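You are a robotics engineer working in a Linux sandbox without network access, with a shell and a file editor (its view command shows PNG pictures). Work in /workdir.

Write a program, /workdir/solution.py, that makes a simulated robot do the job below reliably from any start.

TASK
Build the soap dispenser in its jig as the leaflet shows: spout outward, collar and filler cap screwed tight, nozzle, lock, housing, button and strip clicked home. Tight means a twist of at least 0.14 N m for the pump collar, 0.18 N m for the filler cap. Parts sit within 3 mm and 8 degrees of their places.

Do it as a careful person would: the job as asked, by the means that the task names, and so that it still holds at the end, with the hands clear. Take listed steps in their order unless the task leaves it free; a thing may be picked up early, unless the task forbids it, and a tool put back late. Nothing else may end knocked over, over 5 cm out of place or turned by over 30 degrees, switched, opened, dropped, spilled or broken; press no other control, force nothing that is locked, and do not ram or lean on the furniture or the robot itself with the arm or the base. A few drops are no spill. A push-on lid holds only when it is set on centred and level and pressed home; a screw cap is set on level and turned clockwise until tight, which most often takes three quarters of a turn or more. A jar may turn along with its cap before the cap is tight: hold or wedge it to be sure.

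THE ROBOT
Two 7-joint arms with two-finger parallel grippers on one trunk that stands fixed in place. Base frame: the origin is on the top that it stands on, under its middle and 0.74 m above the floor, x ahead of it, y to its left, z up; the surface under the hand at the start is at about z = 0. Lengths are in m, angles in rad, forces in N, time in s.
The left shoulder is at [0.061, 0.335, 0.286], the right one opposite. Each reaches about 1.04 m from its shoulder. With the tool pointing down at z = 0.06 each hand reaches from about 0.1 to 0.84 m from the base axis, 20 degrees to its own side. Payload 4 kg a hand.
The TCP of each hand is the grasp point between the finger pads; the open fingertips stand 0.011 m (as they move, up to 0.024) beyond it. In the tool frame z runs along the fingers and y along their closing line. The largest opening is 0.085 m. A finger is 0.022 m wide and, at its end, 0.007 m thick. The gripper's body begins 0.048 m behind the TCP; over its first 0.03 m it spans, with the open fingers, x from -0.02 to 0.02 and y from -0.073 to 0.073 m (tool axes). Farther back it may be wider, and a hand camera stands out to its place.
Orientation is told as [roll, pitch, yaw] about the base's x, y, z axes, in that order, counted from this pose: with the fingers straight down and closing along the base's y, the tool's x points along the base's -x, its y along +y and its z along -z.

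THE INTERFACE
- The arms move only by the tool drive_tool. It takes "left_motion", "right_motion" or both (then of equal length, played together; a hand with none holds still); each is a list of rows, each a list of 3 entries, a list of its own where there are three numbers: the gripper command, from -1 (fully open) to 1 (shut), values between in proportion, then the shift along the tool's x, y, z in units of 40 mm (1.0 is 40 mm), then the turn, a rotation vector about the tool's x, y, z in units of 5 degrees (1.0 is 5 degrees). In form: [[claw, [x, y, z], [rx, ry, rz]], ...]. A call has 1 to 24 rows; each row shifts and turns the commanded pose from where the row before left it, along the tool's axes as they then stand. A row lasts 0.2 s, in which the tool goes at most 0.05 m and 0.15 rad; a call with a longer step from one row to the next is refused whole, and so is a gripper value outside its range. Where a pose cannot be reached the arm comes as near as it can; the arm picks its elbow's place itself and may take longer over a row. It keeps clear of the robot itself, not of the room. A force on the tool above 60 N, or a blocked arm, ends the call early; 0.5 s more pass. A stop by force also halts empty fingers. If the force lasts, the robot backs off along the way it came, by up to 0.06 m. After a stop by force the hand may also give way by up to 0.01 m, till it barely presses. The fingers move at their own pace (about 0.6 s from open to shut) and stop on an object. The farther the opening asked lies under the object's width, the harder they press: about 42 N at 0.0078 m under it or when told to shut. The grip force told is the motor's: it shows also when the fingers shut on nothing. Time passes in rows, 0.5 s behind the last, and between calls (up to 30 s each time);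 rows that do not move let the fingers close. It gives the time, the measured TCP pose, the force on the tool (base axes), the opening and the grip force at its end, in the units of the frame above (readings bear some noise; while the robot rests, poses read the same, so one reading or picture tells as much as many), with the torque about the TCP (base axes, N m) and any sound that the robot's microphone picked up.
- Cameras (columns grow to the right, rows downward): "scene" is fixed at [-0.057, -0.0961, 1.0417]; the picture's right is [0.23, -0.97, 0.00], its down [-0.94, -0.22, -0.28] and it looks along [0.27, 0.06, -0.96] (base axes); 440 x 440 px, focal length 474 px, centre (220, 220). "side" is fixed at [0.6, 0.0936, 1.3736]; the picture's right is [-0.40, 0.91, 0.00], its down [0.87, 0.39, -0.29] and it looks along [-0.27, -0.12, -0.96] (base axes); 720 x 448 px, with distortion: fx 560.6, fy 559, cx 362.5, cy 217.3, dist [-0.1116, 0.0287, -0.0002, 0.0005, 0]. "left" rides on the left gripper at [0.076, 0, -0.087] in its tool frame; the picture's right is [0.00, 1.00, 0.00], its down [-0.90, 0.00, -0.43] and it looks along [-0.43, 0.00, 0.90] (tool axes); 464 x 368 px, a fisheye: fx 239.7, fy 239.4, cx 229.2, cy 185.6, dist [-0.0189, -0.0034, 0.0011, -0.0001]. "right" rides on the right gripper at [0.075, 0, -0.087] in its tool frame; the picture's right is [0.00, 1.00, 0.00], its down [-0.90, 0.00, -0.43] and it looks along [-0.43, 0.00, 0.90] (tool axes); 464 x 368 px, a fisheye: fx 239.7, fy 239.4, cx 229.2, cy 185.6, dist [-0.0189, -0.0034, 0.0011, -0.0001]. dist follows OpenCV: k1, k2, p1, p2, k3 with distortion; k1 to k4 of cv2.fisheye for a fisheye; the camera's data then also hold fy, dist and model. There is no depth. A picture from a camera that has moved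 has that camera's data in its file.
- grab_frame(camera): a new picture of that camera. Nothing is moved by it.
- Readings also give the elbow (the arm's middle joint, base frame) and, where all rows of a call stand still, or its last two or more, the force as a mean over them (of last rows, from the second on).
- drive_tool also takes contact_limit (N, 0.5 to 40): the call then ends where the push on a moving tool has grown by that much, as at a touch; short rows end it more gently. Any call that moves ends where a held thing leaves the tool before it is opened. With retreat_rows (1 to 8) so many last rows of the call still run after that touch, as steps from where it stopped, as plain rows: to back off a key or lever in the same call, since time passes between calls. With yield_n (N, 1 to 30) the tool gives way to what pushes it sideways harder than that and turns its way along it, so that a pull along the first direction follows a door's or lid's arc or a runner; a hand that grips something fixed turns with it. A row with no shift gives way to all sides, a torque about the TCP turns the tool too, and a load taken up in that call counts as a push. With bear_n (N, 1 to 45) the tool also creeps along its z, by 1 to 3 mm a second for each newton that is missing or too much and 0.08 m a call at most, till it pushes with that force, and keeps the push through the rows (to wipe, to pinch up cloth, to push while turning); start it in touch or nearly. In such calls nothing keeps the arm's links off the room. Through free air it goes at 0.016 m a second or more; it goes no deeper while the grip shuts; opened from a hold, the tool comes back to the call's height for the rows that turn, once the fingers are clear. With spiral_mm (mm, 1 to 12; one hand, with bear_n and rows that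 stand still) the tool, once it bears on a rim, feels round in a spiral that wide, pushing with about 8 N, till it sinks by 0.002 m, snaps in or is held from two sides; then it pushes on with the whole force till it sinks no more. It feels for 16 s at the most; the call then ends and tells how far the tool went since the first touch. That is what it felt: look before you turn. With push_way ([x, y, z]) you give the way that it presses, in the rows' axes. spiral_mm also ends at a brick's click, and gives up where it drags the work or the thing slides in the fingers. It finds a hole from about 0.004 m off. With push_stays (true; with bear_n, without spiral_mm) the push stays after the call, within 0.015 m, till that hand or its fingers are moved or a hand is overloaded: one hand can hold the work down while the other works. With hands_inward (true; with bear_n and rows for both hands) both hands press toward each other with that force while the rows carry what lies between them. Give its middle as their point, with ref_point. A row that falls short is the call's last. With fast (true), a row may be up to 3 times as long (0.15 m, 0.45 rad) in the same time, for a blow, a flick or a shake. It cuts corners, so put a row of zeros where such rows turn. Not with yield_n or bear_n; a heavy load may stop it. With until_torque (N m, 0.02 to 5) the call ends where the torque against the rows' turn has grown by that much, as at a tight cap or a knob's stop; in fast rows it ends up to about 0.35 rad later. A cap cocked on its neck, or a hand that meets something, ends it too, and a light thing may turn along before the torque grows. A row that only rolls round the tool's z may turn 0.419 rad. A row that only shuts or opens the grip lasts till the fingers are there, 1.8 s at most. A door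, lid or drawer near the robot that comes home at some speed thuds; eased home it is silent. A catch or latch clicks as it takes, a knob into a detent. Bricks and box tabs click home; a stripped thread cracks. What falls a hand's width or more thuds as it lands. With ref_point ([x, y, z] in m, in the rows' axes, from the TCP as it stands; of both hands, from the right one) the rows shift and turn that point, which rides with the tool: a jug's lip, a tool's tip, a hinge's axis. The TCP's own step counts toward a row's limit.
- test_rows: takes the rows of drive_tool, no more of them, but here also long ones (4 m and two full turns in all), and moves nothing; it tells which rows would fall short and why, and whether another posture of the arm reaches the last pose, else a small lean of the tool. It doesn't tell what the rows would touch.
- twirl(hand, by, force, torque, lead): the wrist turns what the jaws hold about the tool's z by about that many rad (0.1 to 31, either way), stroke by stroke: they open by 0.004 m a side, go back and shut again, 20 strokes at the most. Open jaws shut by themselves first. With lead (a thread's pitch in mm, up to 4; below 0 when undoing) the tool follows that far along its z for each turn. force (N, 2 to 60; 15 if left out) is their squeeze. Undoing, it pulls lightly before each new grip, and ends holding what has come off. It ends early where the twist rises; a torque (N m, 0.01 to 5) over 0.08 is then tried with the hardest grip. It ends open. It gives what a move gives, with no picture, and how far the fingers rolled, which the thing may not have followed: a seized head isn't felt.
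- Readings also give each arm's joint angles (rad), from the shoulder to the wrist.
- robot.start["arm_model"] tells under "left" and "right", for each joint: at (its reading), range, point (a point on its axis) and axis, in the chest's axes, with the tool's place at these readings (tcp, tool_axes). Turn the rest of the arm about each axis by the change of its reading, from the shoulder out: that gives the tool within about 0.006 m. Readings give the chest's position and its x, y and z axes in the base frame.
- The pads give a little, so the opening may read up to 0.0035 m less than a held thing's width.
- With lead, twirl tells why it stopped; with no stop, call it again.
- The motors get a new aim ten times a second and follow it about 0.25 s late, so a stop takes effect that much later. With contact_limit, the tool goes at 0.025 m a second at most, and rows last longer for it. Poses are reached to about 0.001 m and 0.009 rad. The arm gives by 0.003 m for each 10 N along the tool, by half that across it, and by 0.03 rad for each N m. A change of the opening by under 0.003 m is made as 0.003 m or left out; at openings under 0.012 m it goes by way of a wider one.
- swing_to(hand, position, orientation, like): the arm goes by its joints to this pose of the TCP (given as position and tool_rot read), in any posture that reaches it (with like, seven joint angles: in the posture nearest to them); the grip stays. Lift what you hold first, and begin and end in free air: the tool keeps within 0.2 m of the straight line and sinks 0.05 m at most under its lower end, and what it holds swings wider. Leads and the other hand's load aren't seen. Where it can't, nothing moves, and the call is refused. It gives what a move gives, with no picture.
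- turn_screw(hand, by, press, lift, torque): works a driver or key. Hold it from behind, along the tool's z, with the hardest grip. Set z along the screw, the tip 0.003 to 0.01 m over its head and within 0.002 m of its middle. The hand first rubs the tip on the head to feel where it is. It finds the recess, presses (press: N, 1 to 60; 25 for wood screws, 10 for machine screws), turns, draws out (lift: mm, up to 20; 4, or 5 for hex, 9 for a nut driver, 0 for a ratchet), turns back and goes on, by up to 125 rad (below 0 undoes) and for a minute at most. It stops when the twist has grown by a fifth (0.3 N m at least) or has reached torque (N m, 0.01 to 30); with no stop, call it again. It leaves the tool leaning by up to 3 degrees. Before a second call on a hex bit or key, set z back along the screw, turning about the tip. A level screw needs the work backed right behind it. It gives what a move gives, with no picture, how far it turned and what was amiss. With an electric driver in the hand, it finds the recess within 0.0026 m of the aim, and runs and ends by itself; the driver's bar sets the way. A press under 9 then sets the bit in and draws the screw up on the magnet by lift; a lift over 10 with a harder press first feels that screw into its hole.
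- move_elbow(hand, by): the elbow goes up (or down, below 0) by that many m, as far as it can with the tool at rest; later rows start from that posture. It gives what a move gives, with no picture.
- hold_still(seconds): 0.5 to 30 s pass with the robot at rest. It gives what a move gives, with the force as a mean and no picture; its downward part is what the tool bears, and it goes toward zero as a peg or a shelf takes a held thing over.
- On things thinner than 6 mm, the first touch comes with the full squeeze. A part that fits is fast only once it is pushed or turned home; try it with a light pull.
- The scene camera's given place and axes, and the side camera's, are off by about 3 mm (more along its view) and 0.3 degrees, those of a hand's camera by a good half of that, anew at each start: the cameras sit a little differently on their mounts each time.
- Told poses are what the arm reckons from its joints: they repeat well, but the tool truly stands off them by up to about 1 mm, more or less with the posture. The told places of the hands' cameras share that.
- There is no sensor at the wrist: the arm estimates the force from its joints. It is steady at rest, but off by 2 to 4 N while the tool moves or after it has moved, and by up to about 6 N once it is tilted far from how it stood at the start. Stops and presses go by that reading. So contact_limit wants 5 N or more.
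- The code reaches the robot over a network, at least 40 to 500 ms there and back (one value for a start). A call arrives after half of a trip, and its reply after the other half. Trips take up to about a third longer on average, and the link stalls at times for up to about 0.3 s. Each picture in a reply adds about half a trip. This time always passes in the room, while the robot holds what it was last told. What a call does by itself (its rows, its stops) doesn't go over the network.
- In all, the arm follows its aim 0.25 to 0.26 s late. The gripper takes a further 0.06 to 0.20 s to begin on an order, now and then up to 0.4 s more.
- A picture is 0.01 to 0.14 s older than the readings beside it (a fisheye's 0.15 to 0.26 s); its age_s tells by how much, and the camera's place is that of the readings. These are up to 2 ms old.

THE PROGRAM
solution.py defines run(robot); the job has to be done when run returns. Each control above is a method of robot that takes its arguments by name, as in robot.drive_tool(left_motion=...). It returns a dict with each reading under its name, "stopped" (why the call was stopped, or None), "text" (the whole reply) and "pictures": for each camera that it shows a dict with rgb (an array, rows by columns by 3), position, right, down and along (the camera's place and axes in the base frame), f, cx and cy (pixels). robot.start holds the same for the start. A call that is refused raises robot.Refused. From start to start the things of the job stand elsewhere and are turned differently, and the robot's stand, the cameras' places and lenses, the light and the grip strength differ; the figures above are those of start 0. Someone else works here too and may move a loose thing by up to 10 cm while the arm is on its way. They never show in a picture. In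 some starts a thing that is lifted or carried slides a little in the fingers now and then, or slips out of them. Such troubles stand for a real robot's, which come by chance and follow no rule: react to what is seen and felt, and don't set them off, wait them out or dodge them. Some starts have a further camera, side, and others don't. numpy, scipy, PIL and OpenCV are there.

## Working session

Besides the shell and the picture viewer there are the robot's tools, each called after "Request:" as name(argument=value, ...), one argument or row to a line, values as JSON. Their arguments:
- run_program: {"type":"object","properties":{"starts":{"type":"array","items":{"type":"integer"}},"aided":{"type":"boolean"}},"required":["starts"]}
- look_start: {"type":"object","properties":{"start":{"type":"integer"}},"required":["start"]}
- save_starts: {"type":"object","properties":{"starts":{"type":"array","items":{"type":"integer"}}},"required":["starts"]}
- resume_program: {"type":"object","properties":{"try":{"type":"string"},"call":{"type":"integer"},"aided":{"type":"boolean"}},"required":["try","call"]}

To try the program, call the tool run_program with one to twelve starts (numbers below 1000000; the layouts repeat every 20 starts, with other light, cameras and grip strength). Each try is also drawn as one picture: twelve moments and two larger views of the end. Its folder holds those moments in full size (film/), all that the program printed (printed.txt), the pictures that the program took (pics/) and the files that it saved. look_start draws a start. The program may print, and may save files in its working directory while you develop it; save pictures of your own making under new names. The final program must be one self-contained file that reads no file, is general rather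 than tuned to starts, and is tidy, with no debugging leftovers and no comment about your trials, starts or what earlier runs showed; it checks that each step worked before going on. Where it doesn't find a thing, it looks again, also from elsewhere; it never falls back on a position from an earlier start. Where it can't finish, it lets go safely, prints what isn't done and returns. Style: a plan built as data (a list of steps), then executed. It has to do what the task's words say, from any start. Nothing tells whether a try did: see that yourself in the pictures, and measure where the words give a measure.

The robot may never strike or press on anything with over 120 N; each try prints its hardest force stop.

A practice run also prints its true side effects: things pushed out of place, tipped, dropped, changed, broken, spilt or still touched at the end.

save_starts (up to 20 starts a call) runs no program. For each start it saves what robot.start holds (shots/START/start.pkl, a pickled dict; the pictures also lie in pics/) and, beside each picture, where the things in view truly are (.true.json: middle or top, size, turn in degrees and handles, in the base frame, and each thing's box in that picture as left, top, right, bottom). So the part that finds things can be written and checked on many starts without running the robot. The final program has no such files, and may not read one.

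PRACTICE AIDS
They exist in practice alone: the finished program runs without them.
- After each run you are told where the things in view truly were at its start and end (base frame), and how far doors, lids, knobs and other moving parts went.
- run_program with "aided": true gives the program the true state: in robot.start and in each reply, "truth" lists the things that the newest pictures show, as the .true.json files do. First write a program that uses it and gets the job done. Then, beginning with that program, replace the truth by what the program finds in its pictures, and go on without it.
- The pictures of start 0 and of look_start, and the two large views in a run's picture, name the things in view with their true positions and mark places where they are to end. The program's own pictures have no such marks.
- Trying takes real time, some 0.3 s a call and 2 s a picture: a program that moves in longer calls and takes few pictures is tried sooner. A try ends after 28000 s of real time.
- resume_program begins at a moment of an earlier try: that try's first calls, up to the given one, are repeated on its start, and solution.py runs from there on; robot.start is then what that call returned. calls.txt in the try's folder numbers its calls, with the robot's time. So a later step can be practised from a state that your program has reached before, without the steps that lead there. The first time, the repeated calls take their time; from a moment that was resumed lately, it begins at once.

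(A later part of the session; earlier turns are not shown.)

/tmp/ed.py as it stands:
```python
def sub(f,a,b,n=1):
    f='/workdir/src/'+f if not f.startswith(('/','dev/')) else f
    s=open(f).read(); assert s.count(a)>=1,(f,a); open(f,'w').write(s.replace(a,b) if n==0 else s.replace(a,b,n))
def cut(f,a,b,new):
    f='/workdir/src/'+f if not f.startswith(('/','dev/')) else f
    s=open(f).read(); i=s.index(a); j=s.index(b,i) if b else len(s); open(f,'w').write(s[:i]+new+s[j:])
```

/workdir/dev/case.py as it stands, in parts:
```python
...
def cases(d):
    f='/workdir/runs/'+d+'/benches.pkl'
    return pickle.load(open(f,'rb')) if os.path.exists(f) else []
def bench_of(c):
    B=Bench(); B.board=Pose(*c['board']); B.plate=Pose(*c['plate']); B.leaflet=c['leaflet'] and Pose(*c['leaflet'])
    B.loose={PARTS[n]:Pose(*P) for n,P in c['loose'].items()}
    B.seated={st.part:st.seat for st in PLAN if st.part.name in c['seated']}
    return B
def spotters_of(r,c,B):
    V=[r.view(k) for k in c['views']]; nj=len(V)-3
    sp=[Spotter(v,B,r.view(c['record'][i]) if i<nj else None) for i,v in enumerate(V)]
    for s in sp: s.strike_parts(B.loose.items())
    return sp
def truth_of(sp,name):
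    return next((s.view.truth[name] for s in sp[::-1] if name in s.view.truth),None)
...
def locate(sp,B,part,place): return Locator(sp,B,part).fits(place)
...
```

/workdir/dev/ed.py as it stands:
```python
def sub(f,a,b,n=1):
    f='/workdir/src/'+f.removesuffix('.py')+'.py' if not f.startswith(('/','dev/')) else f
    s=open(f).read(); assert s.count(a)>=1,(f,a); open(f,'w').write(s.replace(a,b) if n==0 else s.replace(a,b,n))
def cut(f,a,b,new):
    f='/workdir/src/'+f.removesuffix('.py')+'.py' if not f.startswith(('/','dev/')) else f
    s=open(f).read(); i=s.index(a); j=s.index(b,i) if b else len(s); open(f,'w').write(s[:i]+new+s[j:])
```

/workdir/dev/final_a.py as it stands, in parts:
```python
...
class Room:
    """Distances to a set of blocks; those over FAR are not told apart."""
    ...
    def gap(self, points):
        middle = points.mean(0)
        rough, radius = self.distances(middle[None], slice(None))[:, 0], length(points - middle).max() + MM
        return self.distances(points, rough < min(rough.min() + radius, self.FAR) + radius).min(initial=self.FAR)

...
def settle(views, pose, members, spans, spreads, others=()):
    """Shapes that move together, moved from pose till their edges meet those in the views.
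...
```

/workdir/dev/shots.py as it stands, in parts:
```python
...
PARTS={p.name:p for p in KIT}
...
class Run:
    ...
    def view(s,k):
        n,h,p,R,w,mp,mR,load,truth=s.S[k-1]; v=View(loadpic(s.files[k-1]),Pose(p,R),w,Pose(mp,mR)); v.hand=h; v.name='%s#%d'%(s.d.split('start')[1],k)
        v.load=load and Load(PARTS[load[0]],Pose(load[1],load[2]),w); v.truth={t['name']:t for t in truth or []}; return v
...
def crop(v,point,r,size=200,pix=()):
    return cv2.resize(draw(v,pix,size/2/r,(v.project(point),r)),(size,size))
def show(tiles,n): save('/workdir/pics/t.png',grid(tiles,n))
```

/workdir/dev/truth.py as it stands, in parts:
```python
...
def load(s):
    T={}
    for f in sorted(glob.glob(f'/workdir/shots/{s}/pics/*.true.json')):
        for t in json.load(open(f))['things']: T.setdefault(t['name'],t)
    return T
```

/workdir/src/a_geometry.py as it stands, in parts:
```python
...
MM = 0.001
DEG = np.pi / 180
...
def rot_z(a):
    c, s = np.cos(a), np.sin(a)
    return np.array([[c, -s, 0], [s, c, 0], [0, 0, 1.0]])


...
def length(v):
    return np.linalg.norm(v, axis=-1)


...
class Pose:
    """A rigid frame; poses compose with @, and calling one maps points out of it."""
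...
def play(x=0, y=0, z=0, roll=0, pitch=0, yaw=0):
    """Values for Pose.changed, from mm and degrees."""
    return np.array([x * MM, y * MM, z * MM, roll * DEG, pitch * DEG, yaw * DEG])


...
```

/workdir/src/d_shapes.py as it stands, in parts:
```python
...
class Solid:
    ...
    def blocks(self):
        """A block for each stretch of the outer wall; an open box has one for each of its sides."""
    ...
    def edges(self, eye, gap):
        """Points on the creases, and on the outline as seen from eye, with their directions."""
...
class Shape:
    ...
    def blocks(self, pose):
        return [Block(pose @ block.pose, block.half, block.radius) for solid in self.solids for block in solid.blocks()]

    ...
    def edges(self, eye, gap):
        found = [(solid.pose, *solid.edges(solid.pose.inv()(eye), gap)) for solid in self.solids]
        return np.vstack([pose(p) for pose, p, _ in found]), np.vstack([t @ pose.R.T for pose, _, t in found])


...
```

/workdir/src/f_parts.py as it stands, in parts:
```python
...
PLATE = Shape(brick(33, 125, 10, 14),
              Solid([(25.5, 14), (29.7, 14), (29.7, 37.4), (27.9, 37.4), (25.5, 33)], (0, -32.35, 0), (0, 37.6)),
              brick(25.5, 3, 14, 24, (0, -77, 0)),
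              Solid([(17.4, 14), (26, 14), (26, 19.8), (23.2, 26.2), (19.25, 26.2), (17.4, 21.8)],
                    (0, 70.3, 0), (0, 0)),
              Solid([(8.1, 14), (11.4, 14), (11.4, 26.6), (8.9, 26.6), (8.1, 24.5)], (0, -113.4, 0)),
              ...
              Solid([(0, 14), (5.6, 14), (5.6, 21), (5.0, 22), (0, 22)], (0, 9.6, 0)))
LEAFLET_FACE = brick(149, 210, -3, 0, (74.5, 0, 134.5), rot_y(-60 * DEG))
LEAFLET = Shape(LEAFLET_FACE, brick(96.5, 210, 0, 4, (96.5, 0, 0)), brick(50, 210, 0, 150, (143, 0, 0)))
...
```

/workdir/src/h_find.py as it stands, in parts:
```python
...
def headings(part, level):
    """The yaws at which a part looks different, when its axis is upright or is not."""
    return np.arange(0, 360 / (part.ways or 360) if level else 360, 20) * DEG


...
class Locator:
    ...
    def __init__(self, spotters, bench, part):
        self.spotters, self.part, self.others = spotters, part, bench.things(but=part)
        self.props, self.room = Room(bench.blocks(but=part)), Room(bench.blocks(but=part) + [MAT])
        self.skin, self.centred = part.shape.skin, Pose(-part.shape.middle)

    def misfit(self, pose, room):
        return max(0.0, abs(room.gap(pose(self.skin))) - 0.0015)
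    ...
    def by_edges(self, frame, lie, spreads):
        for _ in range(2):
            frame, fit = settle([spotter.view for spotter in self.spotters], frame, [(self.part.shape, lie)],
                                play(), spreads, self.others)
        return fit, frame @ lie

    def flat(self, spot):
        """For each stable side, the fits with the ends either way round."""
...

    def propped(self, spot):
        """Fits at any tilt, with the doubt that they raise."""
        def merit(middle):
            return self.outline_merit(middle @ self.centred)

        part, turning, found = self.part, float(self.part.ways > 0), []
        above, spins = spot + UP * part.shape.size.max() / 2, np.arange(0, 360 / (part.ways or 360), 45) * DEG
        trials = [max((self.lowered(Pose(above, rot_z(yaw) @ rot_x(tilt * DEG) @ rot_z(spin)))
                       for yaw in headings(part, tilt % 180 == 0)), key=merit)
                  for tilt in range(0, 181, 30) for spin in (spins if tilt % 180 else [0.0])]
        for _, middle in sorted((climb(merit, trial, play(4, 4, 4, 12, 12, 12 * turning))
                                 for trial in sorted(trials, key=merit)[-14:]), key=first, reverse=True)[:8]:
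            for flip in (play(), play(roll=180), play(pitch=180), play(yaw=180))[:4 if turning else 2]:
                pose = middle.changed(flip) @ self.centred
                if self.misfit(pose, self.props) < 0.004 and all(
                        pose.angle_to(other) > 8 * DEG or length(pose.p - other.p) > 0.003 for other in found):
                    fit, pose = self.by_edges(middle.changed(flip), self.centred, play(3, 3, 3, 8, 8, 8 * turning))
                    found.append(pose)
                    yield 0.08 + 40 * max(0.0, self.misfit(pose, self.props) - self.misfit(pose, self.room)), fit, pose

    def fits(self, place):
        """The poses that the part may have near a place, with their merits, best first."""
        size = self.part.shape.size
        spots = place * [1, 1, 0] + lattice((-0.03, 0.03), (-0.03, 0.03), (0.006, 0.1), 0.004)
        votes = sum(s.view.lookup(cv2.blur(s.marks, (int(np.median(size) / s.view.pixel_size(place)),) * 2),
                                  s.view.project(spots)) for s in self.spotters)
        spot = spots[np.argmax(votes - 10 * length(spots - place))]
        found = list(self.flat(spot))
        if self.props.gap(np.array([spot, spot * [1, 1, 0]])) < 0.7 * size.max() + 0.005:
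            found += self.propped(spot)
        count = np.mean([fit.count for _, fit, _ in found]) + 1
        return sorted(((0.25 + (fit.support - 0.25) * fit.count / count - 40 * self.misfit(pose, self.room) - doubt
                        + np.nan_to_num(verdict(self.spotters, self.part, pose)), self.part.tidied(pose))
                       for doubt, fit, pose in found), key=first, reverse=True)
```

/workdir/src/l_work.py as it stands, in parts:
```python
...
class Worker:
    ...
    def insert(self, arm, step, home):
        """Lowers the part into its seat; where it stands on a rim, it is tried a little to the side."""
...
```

```bash
cd /workdir; cat src/e_camera.py src/d_shapes.py
```

```text
# ---------------------------------------------------------------- cameras and edge fitting

GREY = np.float32([0.22, 0.12])
EDGE_CONTRAST = 10.0


class View:
    """A picture of a hand's camera. Its mount is the correction of the camera's told place."""

    def __init__(self, picture, tool, opening, mount):
        self.image = picture["rgb"].astype(np.float32)
        self.told = Pose(picture["position"], np.stack([picture[k] for k in ("right", "down", "along")], 1))
        self.focal = np.array([picture["f"], picture["fy"]])
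        self.centre = np.array([picture["cx"], picture["cy"]])
        self.bend = np.r_[np.array(picture["dist"])[::-1], 1.0]
        self.size = np.array(self.image.shape[1::-1])
        self.tool, self.opening = tool, opening
        self.set_mount(mount)

    def set_mount(self, mount):
        self.pose = self.told @ mount
        hand = self.cover([(finger_shape(self.opening), self.tool)])
        lit = np.zeros_like(hand)
        cv2.circle(lit, tuple(self.centre.astype(int).tolist()), int(0.99 * self.focal[0]), 1, -1)
        self.open = cv2.erode(lit & ~hand, np.ones((5, 5), np.uint8), borderValue=0) > 0

    @cached_property
    def tone(self):
        """Red and blue against green, and brightness, in logarithms and as compared with the green mat."""
        red, green, blue = np.moveaxis(np.log(cv2.GaussianBlur(self.image, (0, 0), 0.7) + 12), 2, 0)
        tone = np.dstack([red - green, blue - green, (red + green + blue) / 3])
        mat = self.open & (tone[..., 0] < -0.1) & (tone[..., 1] < -0.03)
        return tone - np.median(tone[mat if mat.any() else self.open], 0)

    @cached_property
    def marks(self):
        """From -1 where the mat shows to 1 where something else does; shadows do not count."""
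        hue = self.tone[..., :2] / GREY
        mat = (length(hue) < 0.6)[..., None] * self.open[..., None] * np.float32([1, 1])
        local = cv2.blur(hue * mat, (41, 41)) / (cv2.blur(mat, (41, 41)) + 0.02)
        change = length(hue - local)
        full = np.maximum(length(1 - local), 0.8 * cv2.dilate(change, np.ones((5, 5), np.uint8)))
        marks = np.clip(4 * change / full - 1.9, -1, 1).astype(np.float32)
        return cv2.morphologyEx(marks, cv2.MORPH_CLOSE, np.ones((3, 3), np.uint8))

    def lens(self, points):
        """Pixels of points that are given in the camera's frame."""
        aside = np.hypot(points[..., 0], points[..., 1]) + 1e-12
        angle = np.arctan2(aside, points[..., 2]).clip(0, 1.7)
        scale = angle * np.polyval(self.bend, angle ** 2) / aside
        return self.centre + self.focal * points[..., :2] * scale[..., None]

    def project(self, points):
        return self.lens(self.pose.inv()(points))

    def ground(self, pixels, height=0.0):
        """Where the rays through pixels meet a level plane."""
        flat = (np.asarray(pixels, float) - self.centre) / self.focal
        angle = bent = length(flat)
        for _ in range(4):
            angle = bent / np.polyval(self.bend, angle ** 2)
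        rays = np.concatenate([unit(flat) * np.sin(angle)[..., None], np.cos(angle)[..., None]], -1) @ self.pose.R.T
        return self.pose.p + rays * ((height - self.pose.p[2]) / np.minimum(rays[..., 2:], -0.02))

    def mat_points(self, height=0.0):
        return self.ground(np.stack(np.meshgrid(*map(np.arange, self.size)), -1), height)

    def changes(self, before):
        """From -1 where an earlier view from the same place shows the same to 1 where it does not; shadows count 0."""
        old = cv2.remap(before.tone, before.project(self.mat_points(0.02)).astype(np.float32), None, cv2.INTER_LINEAR)
        near = np.ones((3, 3), np.uint8)
        more, less = np.maximum(self.tone - cv2.dilate(old, near), 0), np.maximum(cv2.erode(old, near) - self.tone, 0)
        change = np.max([length((more + less)[..., :2]) / 0.05, more[..., 2] / 0.06, less[..., 2] / 0.5], 0)
        return np.where(change > 1, 1, np.where(less[..., 2] > 0.05, 0, -1)).astype(np.float32)

    def lookup(self, picture, pixels):
        column, row = np.moveaxis(np.clip(np.round(pixels), 0, self.size - 1).astype(int), -1, 0)
        return picture[row, column]

    def sees(self, points):
        return self.lookup(self.open, self.project(points))

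    def cover(self, things):
        """The pixels that these shapes cover at their poses."""
        mask = np.zeros(self.image.shape[:2], np.uint8)
        for shape, pose in things:
            for face in shape.faces:
                points = self.pose.inv()(pose(face))
                if (points[:, 2] > 0).any():
                    cv2.fillPoly(mask, [np.round(self.lens(points) * 8).astype(np.int32)], 1, cv2.LINE_8, 3)
        return mask

    def patch(self, points, breaks, pose, border):
        """The outline of some convex clusters of points in a patch of its own, and the patch's first pixel."""
        pixels = self.project(pose(points))
        corner = np.floor(pixels.min(0)).astype(int) - border
        mask = np.zeros((np.ceil(pixels.max(0)).astype(int) + border + 1 - corner)[::-1], np.uint8)
        for hull in np.split(np.round((pixels - corner) * 8).astype(np.int32), breaks):
            cv2.fillConvexPoly(mask, cv2.convexHull(hull), 1, cv2.LINE_8, 3)
        return mask, corner

    def pixel_size(self, point):
        return length(point - self.pose.p) / self.focal[0]


class Tracing:
    """The edges that a group of shapes should show in one view, kept in the group's frame."""

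    def __init__(self, view, frame, members, others=(), spacing=3.0):
        self.view = view
        eye, found = view.pose.p, []
        placed = [(shape, frame @ pose) for shape, pose in members]
        for shape, pose in placed:
            points, ways = shape.edges(pose.inv()(eye), spacing * view.pixel_size(pose(shape.middle)))
            found.append((pose(points), ways @ pose.R.T))
        points, ways = np.vstack([f[0] for f in found]), np.vstack([f[1] for f in found])
        shown = view.sees(points)
        for shape, pose in placed + list(others):
            shown[shown] = ~shape.hides(pose.inv()(points[shown]), pose.inv()(eye))
        self.points, self.ways = frame.inv()(points[shown]), ways[shown] @ frame.R

    def contrast(self, seen_as, reach):
        """Each point's pixel, the edge's normal, and the contrast along it in steps of half a pixel."""
        pixels = self.view.lens(seen_as(self.points))
        along = unit(self.view.lens(seen_as(self.points + 1e-4 * self.ways)) - pixels)
        normal = along[:, ::-1] * [-1, 1]
        steps = np.arange(-2 * reach - 1, 2 * reach + 2)[None, :, None] / 2
        colours = sum(cv2.remap(self.view.image, (pixels[:, None] + steps * normal[:, None] + k * along[:, None])
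                                .astype(np.float32), None, cv2.INTER_CUBIC) for k in (-1, 0, 1)) / 3
        return pixels, normal, length(colours[:, 2:] - colours[:, :-2])

    def match(self, seen_as, reach):
        """The nearest clear edge for each point: its pixel, the normal, and a weight."""
        pixels, normal, contrast = self.contrast(seen_as, reach + 1)
        inner = contrast[:, 1:-1]
        offsets = np.arange(-2 * reach - 1, 2 * reach + 2) / 2
        merit = (inner >= contrast[:, 2:]) * (inner > contrast[:, :-2]) * inner / (1 + (1.5 * offsets / reach) ** 2)
        rows, best = np.arange(len(pixels)), merit.argmax(1)
        before, peak, after = (contrast[rows, best + k] for k in range(3))
        offset = offsets[best] + 0.5 * np.clip(0.5 * (before - after) / (before - 2 * peak + after - 1e-9), -1, 1)
        weight = (merit.max(1) > 0) * peak ** 2 / (peak ** 2 + EDGE_CONTRAST ** 2)
        return pixels + offset[:, None] * normal, normal, weight


@dataclass
class Fit:
    """The values found, the share of the expected edge points that the pictures bear out, and their number."""
    values: np.ndarray
    support: float
    count: int


def edge_slopes(tracing, seen_as, values, normal):
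    """The pixels at these values, and how far each value moves them along the normals."""
    def pixels(v):
        return tracing.view.lens(seen_as(v)(tracing.points))

    here = pixels(values)
    return here, np.stack([((pixels(values + step) - here) * normal).sum(1) * 1e5
                           for step in np.eye(len(values)) * 1e-5], 1)


def search_edges(tracing, seen_as, spans):
    """The values, within their spans round zero, at which the most edges meet contrast."""
    zero = np.zeros(len(spans))
    _, slopes = edge_slopes(tracing, seen_as, zero, tracing.contrast(seen_as(zero), 0)[1])
    travel = np.percentile(abs(slopes), 90, axis=0) * spans
    reach = int(min(40, travel.sum() + 2))
    contrast = tracing.contrast(seen_as(zero), reach)[2]
    crest = np.maximum(contrast - 0.7 * cv2.blur(contrast, (11, 1)), 0)
    merit = crest / (crest + 0.6 * EDGE_CONTRAST)
    axes = [np.linspace(-span, span, 2 * int(min(pixels, 14)) + 1) if pixels >= 1 else [0.0]
            for span, pixels in zip(spans, travel)]
    trials = np.array(list(product(*axes)))
    some = np.arange(0, len(merit), 1 + len(merit) // 300)
    columns = np.clip(np.round(2 * (reach + trials @ slopes[some].T)), 0, 4 * reach).astype(int)
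    return trials[merit[some, columns].sum(1).argmax()]


def fit_edges(tracings, spreads, values, reaches=(2, 2, 1)):
    """Least squares for values that place each tracing in its camera's frame; they are expected near zero."""
    stiffness = np.diag((0.6 / (np.array(spreads) + 1e-6)) ** 2)
    for reach in reaches:
        matches = [tracing.match(seen_as(values), reach) for tracing, seen_as in tracings]
        misses, slopes = [], []
        for (tracing, seen_as), (target, normal, _) in zip(tracings, matches):
            pixels, slope = edge_slopes(tracing, seen_as, values, normal)
            misses.append(((target - pixels) * normal).sum(1))
            slopes.append(slope)
        miss, slope = np.concatenate(misses), np.vstack(slopes)
        strength, change = np.concatenate([m[2] for m in matches]), np.zeros(len(values))
        for width in (1.0, 0.7, 0.5, 0.5):
            weight = strength / (1 + ((miss - slope @ change) / (width * reach ** 0.5)) ** 2)
            firmness = slope.T @ (slope * weight[:, None]) + stiffness
            change = np.linalg.solve(firmness, slope.T @ (weight * miss) - stiffness @ values)
        values = values + change
    met = strength * np.exp(-((miss - slope @ change) / 0.9) ** 2)
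    return Fit(values, met.mean(), len(met))


def settle(views, pose, members, spans, spreads, others=()):
    """Shapes that move together, moved from pose till their edges meet those in the views.

    The best match is sought within the spans; from there the pose gives way by about the spreads.
    """
    for search in (True, False) if spans.any() else (False,):
        tracings = [Tracing(view, pose, members, others) for view in views]
        pairs = [(t, lambda v, t=t, at=pose: t.view.pose.inv() @ at.changed(v)) for t in tracings if len(t.points) > 12]
        if not pairs:
            return pose, Fit(play(), 0.0, 0)
        if search:
            pose = pose.changed(search_edges(*max(pairs, key=lambda pair: len(pair[0].points)), spans))
    fit = fit_edges(pairs, spreads, play())
    return pose.changed(fit.values), fit


# ---------------------------------------------------------------- shapes

CORNERS = np.array([(1, 1), (-1, 1), (-1, -1), (1, -1)])


class Solid:
    """A section of (radius, height) corners, in mm, swept round an axis or round a rectangle."""
    GRAIN = 0.1 * MM

    def __init__(self, section, at=(0, 0, 0), box=None, turn=None):
        self.section = np.array(section, float) * MM
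        self.pose = Pose(np.array(at, float) * MM, turn)
        self.box = None if box is None else np.array(box, float) * MM
        half = self.section[:, 0].max() + (np.zeros(2) if box is None else self.box)
        self.low = np.r_[-half, self.section[:, 1].min()]
        self.high = np.r_[half, self.section[:, 1].max()]

    @cached_property
    def filled(self):
        """The section as a raster, drawn in a little so that the solid does not hide its own surface."""
        cells = np.round((self.section - [0, self.low[2]]) / self.GRAIN).astype(np.int32) + [0, 4]
        cells[cells[:, 0] == 0, 0] = -9
        filled = np.zeros(cells.max(0)[::-1] + 4, np.uint8)
        cv2.fillPoly(filled, [cells], 1)
        return cv2.erode(filled, np.ones((5, 5), np.uint8)) > 0

    def contains(self, points):
        x, y, z = np.moveaxis(points, -1, 0)
        radius = np.hypot(x, y) if self.box is None else np.maximum(abs(x) - self.box[0], abs(y) - self.box[1])
        rows, columns = self.filled.shape
        return self.filled[np.clip((z - self.low[2]) / self.GRAIN + 4.5, 0, rows - 1).astype(int),
                           np.clip(radius / self.GRAIN + 0.5, 0, columns - 1).astype(int)]

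    def hides(self, points, eye):
        way = eye - points + 1e-9
        a, b = (self.low - points) / way, (self.high - points) / way
        enter, leave = np.minimum(a, b).max(1).clip(0, 1), np.maximum(a, b).min(1).clip(0, 1)
        hit = enter < leave
        shares = enter[hit, None] + (leave - enter)[hit, None] * np.linspace(0, 1, 40) ** 1.5
        hit[hit] = self.contains(points[hit, None] + shares[..., None] * way[hit, None]).any(1)
        return hit

    def ring(self, radius, height, count=20):
        if self.box is not None:
            return np.c_[CORNERS * (self.box + radius), np.full(4, height)]
        angles = np.arange(count) * 2 * np.pi / count
        return np.stack([radius * np.cos(angles), radius * np.sin(angles), np.full(count, height)], 1)

    def bands(self):
        """The lower and upper ring of each stretch of the outer wall."""
        return [self.pose([self.ring(*a), self.ring(*b)])
                for a, b in zip(self.section, self.section[1:]) if b[1] > a[1]]

    def blocks(self):
        """A block for each stretch of the outer wall; an open box has one for each of its sides."""
        bore = self.section[:, 0].min()
        for (r, z), (r2, z2) in zip(self.section, self.section[1:]):
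            r, middle = max(r, r2), self.pose @ Pose(UP * (z + z2) / 2)
            if z2 <= z:
                continue
            if self.box is None:
                yield Block(middle, (r, r, (z2 - z) / 2), r)
            elif bore == 0:
                yield Block(middle, (*self.box + r, (z2 - z) / 2))
            else:
                for way, side in product(np.eye(2), (1, -1)):
                    yield Block(middle @ Pose([*side * way * (self.box + (r + bore) / 2), 0]),
                                (*np.where(way, (r - bore) / 2, self.box + r), (z2 - z) / 2))

    def edges(self, eye, gap):
        """Points on the creases, and on the outline as seen from eye, with their directions."""
        found = []

        def line(a, b):
            count = int(length(b - a) / gap + 0.3)
            shares = (np.arange(count)[:, None] + 0.5) / max(count, 1)
            found.append((a + shares * (b - a), np.tile(unit(b - a), (count, 1))))

        for (r, z), (r2, z2) in zip(self.section, np.roll(self.section, -1, 0)):
            if r == 0:
                continue
            if self.box is not None:
                here, there = self.ring(r, z), self.ring(r2, z2)
                for k in range(4):
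                    line(here[k], here[k - 1])
                    if z != z2:
                        line(here[k], there[k])
                continue
            points = self.ring(r, z, max(10, int(2 * np.pi * r / gap)))
            found.append((points, unit(np.cross(UP, points))))
            cosine = (r + (eye[2] - z) * (r2 - r) / (z2 - z)) / length(eye[:2]) if z2 > z else 1.0
            for side in (-1, 1) if abs(cosine) < 1 else ():
                out = rot_z(np.arctan2(eye[1], eye[0]) + side * np.arccos(cosine))[:, 0]
                line(out * r + UP * z, out * r2 + UP * z2)
        return np.vstack([f[0] for f in found]), np.vstack([f[1] for f in found])


def post(radius, low, high, bore=0.0, **where):
    return Solid([(bore, low), (radius, low), (radius, high), (bore, high)], **where)


def brick(half_x, half_y, low, high, at=(0, 0, 0), turn=None):
    least = min(half_x, half_y)
    return post(least, low, high, at=at, box=(half_x - least, half_y - least), turn=turn)


class Shape:
    """Solids that move together."""

    def __init__(self, *solids):
        self.solids = solids
        self.bands = [band for solid in solids for band in solid.bands()]
        self.points = np.vstack([band.reshape(-1, 3) for band in self.bands])
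        self.breaks = np.cumsum([band.size // 3 for band in self.bands])[:-1]
        self.low, self.high = self.points.min(0), self.points.max(0)
        self.middle, self.size = (self.low + self.high) / 2, self.high - self.low

    @cached_property
    def faces(self):
        """Polygons that enclose the shape, with points along their sides, as a fisheye bends them."""
        faces = []
        for band in self.bands:
            low, high = band[:, ::1 + band.shape[1] // 20]
            faces += [low, high] + [np.array([low[k - 1], low[k], high[k], high[k - 1]]) for k in range(len(low))]
        return [np.linspace(face, np.roll(face, -1, 0), 8, False, axis=1).reshape(-1, 3) for face in faces]

    @cached_property
    def skin(self):
        """Points along all edges."""
        return self.edges(UP + MM, 0.006)[0]

    @cached_property
    def undersides(self):
        """The outward directions of the sides on which the shape lies stably."""
        planes = ConvexHull(self.points - self.middle).equations
        normals, heights = planes[:, :3], -planes[:, 3]
        cosines = normals @ normals.T
        supported = heights[:, None] * cosines < heights + 1e-5
        lowest_near = (cosines < 0.94) | (heights[:, None] < heights + 1e-4)
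        return normals[(supported & lowest_near).all(1)]

    def blocks(self, pose):
        return [Block(pose @ block.pose, block.half, block.radius) for solid in self.solids for block in solid.blocks()]

    def hides(self, points, eye):
        frames = [solid.pose.inv() for solid in self.solids]
        return np.any([solid.hides(frame(points), frame(eye)) for solid, frame in zip(self.solids, frames)], 0)

    def edges(self, eye, gap):
        found = [(solid.pose, *solid.edges(solid.pose.inv()(eye), gap)) for solid in self.solids]
        return np.vstack([pose(p) for pose, p, _ in found]), np.vstack([t @ pose.R.T for pose, _, t in found])


def finger_shape(opening):
    """What the hand's own camera sees of the hand, in the tool frame."""
    y, tip = opening / 2 / MM, tip_depth(opening) / MM
    pieces = [(11, 3.6, tip - 38, tip, y + 3.6), (7.5, 3.5, tip - 38, tip - 6, y + 10.2),
              (14, 12, tip - 62, tip - 37, y + 11), (19, 40, tip - 75, tip - 48, y + 37)]
    return Shape(brick(38, 45, -100, -72),
                 *[brick(dx, dy, low, high, (0, side * at, 0)) for dx, dy, low, high, at in pieces for side in (-1, 1)])
```

```bash
cd /workdir; export OMP_NUM_THREADS=1 OPENBLAS_NUM_THREADS=1; cat dev/vis.py | head -30; ls runs/*/benches.pkl | wc -l; cat > /tmp/tc2.py <<'EOF'
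exec(open('/workdir/dev/case.py').read())
L=pickle.load(open('/tmp/cases.pkl','rb'))
half=int(sys.argv[1])
runs={}
def report(d,k):
    r=runs.get(d) or Run(d); runs[d]=r
    c=[c for c in cases(d) if c['views'][-1]==k][0]; B=bench_of(c); part=PARTS[c['part']]
    sp=spotters_of(r,c,B); t=truth_of(sp,part.name)
    t0=time.time(); F=locate(sp,B,part,c['place'])
    def desc(m,P): return '%.2f d=%.1f tilt %.0f yaw %.0f'%(m,length(P(part.shape.middle)-t['centre'])/MM,P.tilt/DEG,P.yaw/DEG)
    print(d[-3:],k,part.name,'true tilt',t['tilt'],'yaw',round(t['yaw']),'|',' ; '.join(desc(*f) for f in F[:3]),'| %.0fs'%(time.time()-t0),flush=True)
for d,k in L[half::2]: report(d,k)
EOF
(python3 /tmp/tc2.py 0 > /tmp/o0.txt 2>&1 & python3 /tmp/tc2.py 1 > /tmp/o1.txt 2>&1; wait); cat /tmp/o0.txt /tmp/o1.txt | sort -k1,1 -k2,2n
```

```text
import glob,json,os,sys
sys.path.insert(0,'/workdir/dev')
for _f in sorted(glob.glob('/workdir/src/*.py')): exec(compile(open(_f).read(),_f,'exec'))
from cam import loadpic,save,grid
np.set_printoptions(suppress=True,precision=2,linewidth=170)
def nominal(hand):
    d=loadpic(f'/workdir/shots/18/pics/000_{hand}.png'); import pickle; st=pickle.load(open('/workdir/shots/18/start.pkl','rb'))
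    tool=Pose(st[hand+'_position'],Rotation.from_euler('xyz',st[hand+'_tool_rot']).as_matrix()@DOWN_FRAME)
    return tool.inv()@Pose(d['position'],np.stack([d[k] for k in('right','down','along')],1))
NOM={h:nominal(h) for h in SIDES}
def pic(run,n): return glob.glob('/workdir/runs/%03d*/pics/%03d_[lr]*.png'%(run,n))[0]
def view(f,opening=0.085,mount=None):
    d=loadpic(f); h='left' if 'left' in f[-10:] else 'right'
    told=Pose(d['position'],np.stack([d[k] for k in('right','down','along')],1))
    v=View(d,told@NOM[h].inv(),opening,(mount or {}).get(h,Pose())); v.hand=h; v.name=f.split('/')[-3][:3]+'/'+f.split('/')[-1][:-4]; return v
def draw(v,pix,k=3,crop=None,col=None):
    im=cv2.resize((255*(v.image/255)**0.8).astype(np.uint8),None,fx=k,fy=k,interpolation=cv2.INTER_CUBIC)
    m=cv2.resize(v.open.astype(np.uint8),None,fx=k,fy=k,interpolation=cv2.INTER_NEAREST); im[cv2.morphologyEx(m,cv2.MORPH_GRADIENT,np.ones((2,2),np.uint8))>0]=(0,200,255)
    for j,u in enumerate(pix): cv2.circle(im,(int(round((u[0]+.5)*k-.5)),int(round((u[1]+.5)*k-.5))),1,(255,0,0) if col is None else col[j],-1)
    if crop is not None:
        c,r=crop; im=cv2.getRectSubPix(im,(int(2*r*k),int(2*r*k)),(float(int(c[0]*k)),float(int(c[1]*k))))
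    cv2.putText(im,getattr(v,'name',''),(4,12),0,0.45,(255,255,0)); return im
def twist(x): return Pose(x[:3],rot_about(x[3:6]))
def level(P,x): return Pose(P.p+[x[0],x[1],0],rot_z(x[2])@P.R)
56
502 28 tank seal true tilt 0 yaw 131 | 0.95 d=0.9 tilt 0 yaw 121 ; 0.95 d=0.9 tilt 1 yaw 116 ; 0.95 d=1.0 tilt 1 yaw 132 | 1s
502 74 tank seal true tilt 0 yaw 130 | 0.87 d=0.6 tilt 2 yaw -74 ; 0.87 d=0.6 tilt 2 yaw -75 ; 0.80 d=0.9 tilt 7 yaw -142 | 1s
502 101 lock barrel true tilt 0 yaw -153 | 1.08 d=0.8 tilt 0 yaw -1 ; 0.74 d=7.6 tilt 19 yaw 65 ; 0.73 d=0.6 tilt 180 yaw -142 | 1s
502 134 soap nozzle true tilt 70 yaw 179 | 0.76 d=7.9 tilt 84 yaw 166 ; 0.72 d=7.4 tilt 108 yaw 163 ; 0.69 d=7.7 tilt 93 yaw 165 | 5s
502 268 soap nozzle true tilt 76 yaw 177 | 0.59 d=9.2 tilt 53 yaw 78 ; 0.57 d=16.2 tilt 0 yaw 97 ; 0.56 d=9.1 tilt 125 yaw -93 | 5s
502 374 soap nozzle true tilt 90 yaw 180 | 1.17 d=1.7 tilt 88 yaw -91 ; 1.09 d=2.5 tilt 84 yaw -92 ; 1.08 d=1.3 tilt 60 yaw -85 | 5s
502 387 soap nozzle true tilt 90 yaw 178 | 0.69 d=10.6 tilt 88 yaw 65 ; 0.67 d=8.1 tilt 89 yaw -83 ; 0.66 d=11.3 tilt 66 yaw 61 | 5s
503 29 tank seal true tilt 0 yaw -14 | 1.04 d=1.5 tilt 0 yaw -43 ; 1.04 d=1.5 tilt 0 yaw -35 ; 0.97 d=1.5 tilt 2 yaw -98 | 1s
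503 54 lock barrel true tilt 86 yaw 150 | 0.89 d=1.3 tilt 83 yaw 151 ; 0.85 d=1.6 tilt 81 yaw 151 ; 0.77 d=9.6 tilt 167 yaw -68 | 2s
507 28 tank seal true tilt 0 yaw 168 | 0.88 d=0.9 tilt 0 yaw 2 ; 0.88 d=0.9 tilt 0 yaw 1 ; 0.85 d=0.8 tilt 1 yaw 46 | 1s
507 109 lock barrel true tilt 86 yaw -39 | 1.08 d=1.1 tilt 86 yaw 152 ; 1.00 d=0.6 tilt 86 yaw -31 ; 0.72 d=7.8 tilt 0 yaw 70 | 1s
507 129 soap nozzle true tilt 0 yaw -97 | 0.84 d=7.3 tilt 44 yaw -93 ; 0.80 d=6.6 tilt 35 yaw -89 ; 0.73 d=5.7 tilt 127 yaw -99 | 5s
507 195 soap nozzle true tilt 0 yaw -97 | 0.84 d=3.1 tilt 39 yaw 154 ; 0.83 d=2.2 tilt 123 yaw 116 ; 0.78 d=15.1 tilt 0 yaw -68 | 5s
507 269 soap nozzle true tilt 0 yaw -98 | 0.66 d=9.0 tilt 120 yaw -53 ; 0.65 d=9.0 tilt 123 yaw -69 ; 0.62 d=14.9 tilt 180 yaw 111 | 5s
507 284 soap nozzle true tilt 90 yaw -72 | 0.94 d=5.5 tilt 117 yaw -94 ; 0.92 d=6.3 tilt 101 yaw 19 ; 0.92 d=5.6 tilt 79 yaw 172 | 5s
507 309 soap nozzle true tilt 0 yaw -112 | 0.78 d=4.6 tilt 95 yaw 5 ; 0.71 d=4.2 tilt 64 yaw 33 ; 0.68 d=14.8 tilt 0 yaw 98 | 5s
509 62 lock barrel true tilt 86 yaw -1 | 0.67 d=8.7 tilt 0 yaw 32 ; 0.58 d=6.2 tilt 134 yaw 4 ; 0.57 d=7.8 tilt 180 yaw 83 | 1s
509 233 lock barrel true tilt 86 yaw -2 | 0.55 d=8.0 tilt 180 yaw 52 ; 0.51 d=2.2 tilt 93 yaw 165 ; 0.48 d=2.4 tilt 93 yaw -18 | 1s
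509 291 soap nozzle true tilt 90 yaw -142 | 0.76 d=6.0 tilt 82 yaw 96 ; 0.76 d=5.9 tilt 77 yaw 91 ; 0.75 d=5.5 tilt 72 yaw 84 | 5s
509 358 soap nozzle true tilt 90 yaw -144 | 0.79 d=6.7 tilt 75 yaw 88 ; 0.74 d=10.4 tilt 0 yaw 70 ; 0.73 d=5.7 tilt 88 yaw 87 | 5s
509 381 soap nozzle true tilt 90 yaw -137 | 0.78 d=4.8 tilt 85 yaw 87 ; 0.75 d=5.4 tilt 67 yaw 92 ; 0.74 d=5.7 tilt 97 yaw 96 | 5s
509 391 soap nozzle true tilt 90 yaw -130 | 0.73 d=5.7 tilt 88 yaw 100 ; 0.70 d=10.4 tilt 0 yaw 78 ; 0.70 d=5.0 tilt 80 yaw 95 | 5s
509 424 soap nozzle true tilt 90 yaw -134 | 0.77 d=5.1 tilt 92 yaw 101 ; 0.74 d=6.1 tilt 87 yaw 98 ; 0.73 d=6.2 tilt 87 yaw 99 | 5s
509 434 soap nozzle true tilt 90 yaw -130 | 0.77 d=4.9 tilt 96 yaw 105 ; 0.75 d=4.9 tilt 96 yaw 105 ; 0.71 d=3.6 tilt 86 yaw 111 | 5s
510 28 tank seal true tilt 0 yaw 60 | 0.99 d=1.1 tilt 0 yaw -26 ; 0.99 d=1.1 tilt 0 yaw -30 ; 0.95 d=1.1 tilt 1 yaw 23 | 1s
510 70 tank seal true tilt 0 yaw 62 | 1.00 d=1.0 tilt 3 yaw 84 ; 1.00 d=1.0 tilt 2 yaw 87 ; 0.97 d=1.0 tilt 3 yaw 86 | 1s
510 86 lock barrel true tilt 86 yaw 54 | 0.37 d=14.8 tilt 86 yaw 68 ; 0.36 d=8.6 tilt 116 yaw 58 ; 0.32 d=7.5 tilt 0 yaw -65 | 2s
510 355 lock barrel true tilt 86 yaw 61 | 0.76 d=8.2 tilt 74 yaw 68 ; 0.75 d=8.2 tilt 82 yaw 67 ; 0.75 d=7.3 tilt 111 yaw -126 | 2s
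510 411 lock barrel true tilt 86 yaw 86 | 0.63 d=14.4 tilt 86 yaw -97 ; 0.59 d=4.4 tilt 84 yaw -86 ; 0.57 d=4.5 tilt 98 yaw -83 | 2s
510 554 soap nozzle true tilt 90 yaw -20 | 0.67 d=7.9 tilt 180 yaw 170 ; 0.57 d=9.5 tilt 180 yaw -44 ; 0.40 d=9.1 tilt 0 yaw 59 | 5s
510 697 soap nozzle true tilt 90 yaw -20 | 0.87 d=7.5 tilt 0 yaw 169 ; 0.27 d=8.2 tilt 0 yaw -64 ; 0.24 d=5.0 tilt 85 yaw -80 | 5s
510 720 soap nozzle true tilt 90 yaw -22 | 0.85 d=8.0 tilt 0 yaw 165 ; 0.66 d=8.0 tilt 180 yaw 167 ; 0.27 d=4.6 tilt 88 yaw -174 | 5s
510 725 soap nozzle true tilt 90 yaw -23 | 0.83 d=8.0 tilt 0 yaw 162 ; 0.29 d=9.4 tilt 0 yaw -47 ; 0.27 d=5.0 tilt 102 yaw -89 | 5s
510 730 soap nozzle true tilt 90 yaw -17 | 0.89 d=7.7 tilt 0 yaw 168 ; 0.69 d=7.7 tilt 180 yaw 170 ; 0.51 d=1.1 tilt 89 yaw 71 | 5s
516 26 tank seal true tilt 180 yaw -95 | 1.29 d=0.4 tilt 0 yaw 94 ; 0.69 d=6.8 tilt 90 yaw -17 ; 0.69 d=6.8 tilt 90 yaw -16 | 1s
516 48 lock barrel true tilt 64 yaw -155 | 0.65 d=2.6 tilt 115 yaw -2 ; 0.65 d=3.3 tilt 34 yaw -35 ; 0.64 d=3.9 tilt 134 yaw -27 | 1s
```

```bash
cd /workdir; export OMP_NUM_THREADS=1 OPENBLAS_NUM_THREADS=1; cat > /tmp/tv.py <<'EOF'
exec(open('/workdir/dev/case.py').read())
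tiles=[]
for d,k in [('033_start509',291),('033_start510',697),('033_start509',62),('033_start510',86)]:
    r=Run(d); c=[c for c in cases(d) if c['views'][-1]==k][0]; B=bench_of(c); part=PARTS[c['part']]
    sp=spotters_of(r,c,B); t=truth_of(sp,part.name); P=np.array(t['centre'])
    for s in sp: tiles.append(crop(s.view,P,36,170))
    for s in sp[:3]:
        im=s.view.image; s.view.image=np.repeat((s.marks*127+128)[...,None],3,2).astype(np.float32); tiles.append(crop(s.view,P,36,170)); s.view.image=im
show(tiles,8)
EOF
python3 /tmp/tv.py
```

```text
(no output)
```

View /workdir/pics/t.png

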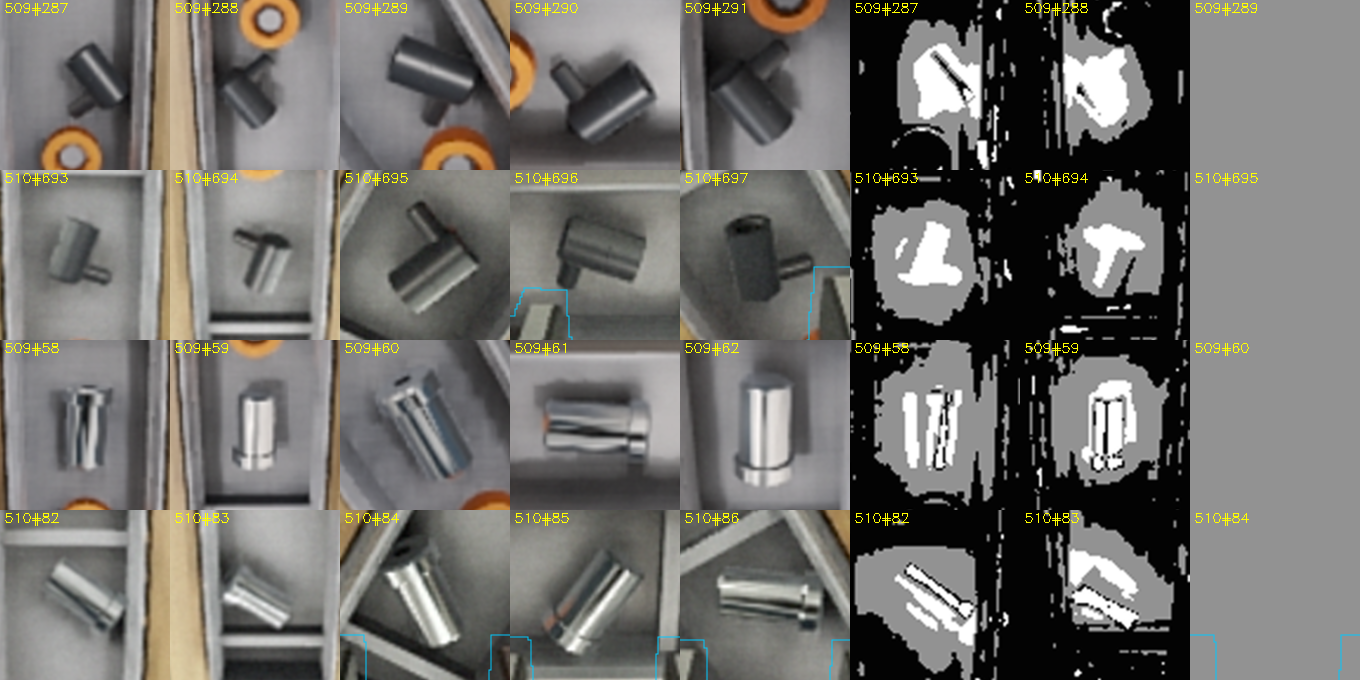

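```bash
cd /workdir; export OMP_NUM_THREADS=1 OPENBLAS_NUM_THREADS=1; rm -rf dev/src_033; cp -r src dev/src_033; python3 - <<'EOF'
import sys
sys.path.insert(0,'/workdir/dev')
from ed import *
sub('h_find','''    def propped(self, spot):''','''    def on_plate(self, spot):
        """Fits on the plate, against which an outline shows badly, so that each heading is tried by the edges."""
        for rest in self.part.sides:
            for yaw in headings(self.part, np.sin(rest.tilt) < 0.1):
                frame = Pose([*spot[:2], PLATE_TOP], rot_z(yaw))
                frame, _ = settle(self.views, frame, [(self.part.shape, rest)], play(8, 8, yaw=10), play(3, 3, yaw=8),
                                  self.others)
                yield 0.0, *self.by_edges(frame, rest, play(3, 3, yaw=8))

    def propped(self, spot):''')
sub('h_find','''            frame, fit = settle([spotter.view for spotter in self.spotters], frame, [(self.part.shape, lie)],
                                play(), spreads, self.others)''','''            frame, fit = settle(self.views, frame, [(self.part.shape, lie)], play(), spreads, self.others)''')
sub('h_find','''        self.skin, self.centred = part.shape.skin, Pose(-part.shape.middle)
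''','''        self.skin, self.centred = part.shape.skin, Pose(-part.shape.middle)
        self.views, self.plate = [spotter.view for spotter in spotters], Room(PLATE.blocks(bench.plate))
''')
sub('h_find','''        found = list(self.flat(spot))
''','''        found = list(self.flat(spot))
        if self.plate.gap(np.array([[*spot[:2], PLATE_TOP]])) < 0.001:
            found += self.on_plate(spot)
''')
sub('f_parts','''LEAFLET_FACE =''','''PLATE_TOP = 0.014
LEAFLET_FACE =''')
EOF
(python3 /tmp/tc2.py 0 > /tmp/o0.txt 2>&1 & python3 /tmp/tc2.py 1 > /tmp/o1.txt 2>&1; wait); cat /tmp/o0.txt /tmp/o1.txt | sort -k1,1 -k2,2n
```

```text
502 28 tank seal true tilt 0 yaw 131 | 1.03 d=1.0 tilt 0 yaw 112 ; 0.91 d=0.9 tilt 0 yaw 121 ; 0.91 d=1.0 tilt 1 yaw 132 | 3s
502 74 tank seal true tilt 0 yaw 130 | 0.99 d=0.8 tilt 0 yaw 155 ; 0.84 d=0.6 tilt 2 yaw -74 ; 0.84 d=0.6 tilt 2 yaw -75 | 3s
502 101 lock barrel true tilt 0 yaw -153 | 1.08 d=0.8 tilt 0 yaw -1 ; 0.74 d=7.6 tilt 19 yaw 65 ; 0.73 d=0.6 tilt 180 yaw -142 | 1s
502 134 soap nozzle true tilt 70 yaw 179 | 0.75 d=7.9 tilt 84 yaw 166 ; 0.71 d=7.4 tilt 108 yaw 163 ; 0.68 d=7.7 tilt 93 yaw 165 | 17s
502 268 soap nozzle true tilt 76 yaw 177 | 0.73 d=9.6 tilt 180 yaw 91 ; 0.73 d=12.8 tilt 0 yaw 87 ; 0.66 d=10.8 tilt 90 yaw -179 | 17s
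502 374 soap nozzle true tilt 90 yaw 180 | 1.12 d=1.7 tilt 88 yaw -91 ; 1.05 d=1.3 tilt 60 yaw -85 ; 1.05 d=2.5 tilt 84 yaw -92 | 18s
502 387 soap nozzle true tilt 90 yaw 178 | 1.07 d=1.5 tilt 90 yaw -91 ; 0.91 d=12.8 tilt 90 yaw 86 ; 0.83 d=12.8 tilt 90 yaw 90 | 18s
503 29 tank seal true tilt 0 yaw -14 | 1.07 d=1.5 tilt 0 yaw -8 ; 1.00 d=1.5 tilt 0 yaw -43 ; 1.00 d=1.5 tilt 0 yaw -35 | 3s
503 54 lock barrel true tilt 86 yaw 150 | 1.00 d=1.3 tilt 86 yaw 149 ; 1.00 d=1.3 tilt 86 yaw 149 ; 0.87 d=1.3 tilt 83 yaw 151 | 4s
507 28 tank seal true tilt 0 yaw 168 | 0.97 d=0.9 tilt 0 yaw -28 ; 0.84 d=0.9 tilt 0 yaw 2 ; 0.84 d=0.9 tilt 0 yaw 1 | 3s
507 109 lock barrel true tilt 86 yaw -39 | 1.08 d=1.1 tilt 86 yaw 152 ; 1.00 d=0.6 tilt 86 yaw -31 ; 0.72 d=7.8 tilt 0 yaw 70 | 1s
507 129 soap nozzle true tilt 0 yaw -97 | 0.90 d=4.7 tilt 0 yaw -48 ; 0.87 d=5.5 tilt 180 yaw -57 ; 0.86 d=8.8 tilt 53 yaw -56 | 19s
507 195 soap nozzle true tilt 0 yaw -97 | 0.96 d=0.8 tilt 0 yaw -6 ; 0.96 d=0.8 tilt 0 yaw -6 ; 0.86 d=7.3 tilt 180 yaw -76 | 19s
507 269 soap nozzle true tilt 0 yaw -98 | 0.89 d=11.0 tilt 0 yaw -176 ; 0.81 d=8.7 tilt 53 yaw -46 ; 0.79 d=14.3 tilt 53 yaw -2 | 19s
507 284 soap nozzle true tilt 90 yaw -72 | 1.02 d=1.7 tilt 90 yaw 20 ; 1.01 d=1.7 tilt 90 yaw 20 ; 0.91 d=5.5 tilt 117 yaw -94 | 19s
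507 309 soap nozzle true tilt 0 yaw -112 | 0.85 d=1.3 tilt 0 yaw -22 ; 0.85 d=1.3 tilt 0 yaw -22 ; 0.85 d=1.3 tilt 0 yaw -22 | 18s
509 62 lock barrel true tilt 86 yaw -1 | 0.66 d=8.7 tilt 0 yaw 32 ; 0.59 d=0.7 tilt 86 yaw -2 ; 0.58 d=0.8 tilt 86 yaw -3 | 4s
509 233 lock barrel true tilt 86 yaw -2 | 0.58 d=0.7 tilt 86 yaw -3 ; 0.58 d=0.7 tilt 86 yaw -3 ; 0.55 d=8.0 tilt 180 yaw 52 | 4s
509 291 soap nozzle true tilt 90 yaw -142 | 1.02 d=1.0 tilt 90 yaw -51 ; 0.88 d=12.4 tilt 90 yaw 130 ; 0.82 d=1.0 tilt 90 yaw -50 | 19s
509 358 soap nozzle true tilt 90 yaw -144 | 0.98 d=1.4 tilt 90 yaw -53 ; 0.85 d=11.3 tilt 90 yaw 127 ; 0.83 d=11.4 tilt 90 yaw 127 | 17s
509 381 soap nozzle true tilt 90 yaw -137 | 1.04 d=1.0 tilt 90 yaw -46 ; 1.04 d=1.0 tilt 90 yaw -46 ; 0.81 d=11.6 tilt 90 yaw 135 | 18s
509 391 soap nozzle true tilt 90 yaw -130 | 0.99 d=0.7 tilt 90 yaw -39 ; 0.83 d=0.7 tilt 90 yaw -38 ; 0.83 d=0.7 tilt 90 yaw -39 | 18s
509 424 soap nozzle true tilt 90 yaw -134 | 1.24 d=1.2 tilt 90 yaw -43 ; 1.23 d=1.2 tilt 90 yaw -43 ; 1.12 d=1.1 tilt 90 yaw -43 | 18s
509 434 soap nozzle true tilt 90 yaw -130 | 1.17 d=0.8 tilt 90 yaw -40 ; 1.16 d=0.8 tilt 90 yaw -40 ; 0.99 d=11.3 tilt 90 yaw 140 | 18s
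510 28 tank seal true tilt 0 yaw 60 | 1.05 d=1.1 tilt 0 yaw -10 ; 0.95 d=1.1 tilt 0 yaw -26 ; 0.94 d=1.1 tilt 0 yaw -30 | 3s
510 70 tank seal true tilt 0 yaw 62 | 1.04 d=1.1 tilt 0 yaw 90 ; 0.95 d=1.0 tilt 3 yaw 84 ; 0.95 d=1.0 tilt 2 yaw 87 | 3s
510 86 lock barrel true tilt 86 yaw 54 | 0.69 d=4.8 tilt 86 yaw 33 ; 0.49 d=2.7 tilt 86 yaw -142 ; 0.46 d=8.0 tilt 0 yaw -119 | 4s
510 355 lock barrel true tilt 86 yaw 61 | 0.76 d=8.2 tilt 74 yaw 68 ; 0.75 d=8.2 tilt 82 yaw 67 ; 0.74 d=7.3 tilt 111 yaw -126 | 4s
510 411 lock barrel true tilt 86 yaw 86 | 0.66 d=7.9 tilt 86 yaw -115 ; 0.63 d=6.7 tilt 86 yaw -91 ; 0.63 d=14.4 tilt 86 yaw -97 | 4s
510 554 soap nozzle true tilt 90 yaw -20 | 0.68 d=9.8 tilt 168 yaw -178 ; 0.67 d=7.9 tilt 180 yaw 170 ; 0.60 d=1.2 tilt 90 yaw 68 | 19s
510 697 soap nozzle true tilt 90 yaw -20 | 0.85 d=7.5 tilt 0 yaw 169 ; 0.64 d=7.2 tilt 168 yaw 167 ; 0.57 d=1.3 tilt 90 yaw 69 | 19s
510 720 soap nozzle true tilt 90 yaw -22 | 0.83 d=8.0 tilt 0 yaw 165 ; 0.66 d=8.0 tilt 180 yaw 167 ; 0.64 d=1.3 tilt 90 yaw 67 | 19s
510 725 soap nozzle true tilt 90 yaw -23 | 0.82 d=8.0 tilt 0 yaw 162 ; 0.63 d=1.3 tilt 90 yaw 65 ; 0.63 d=1.3 tilt 90 yaw 65 | 19s
510 730 soap nozzle true tilt 90 yaw -17 | 0.87 d=7.7 tilt 0 yaw 168 ; 0.84 d=8.9 tilt 168 yaw 177 ; 0.75 d=9.5 tilt 168 yaw 171 | 19s
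516 26 tank seal true tilt 180 yaw -95 | 1.29 d=0.4 tilt 0 yaw 94 ; 0.69 d=6.8 tilt 90 yaw -17 ; 0.69 d=6.8 tilt 90 yaw -16 | 1s
516 48 lock barrel true tilt 64 yaw -155 | 0.71 d=6.9 tilt 86 yaw 7 ; 0.65 d=2.6 tilt 115 yaw -2 ; 0.65 d=3.3 tilt 34 yaw -35 | 4s
```

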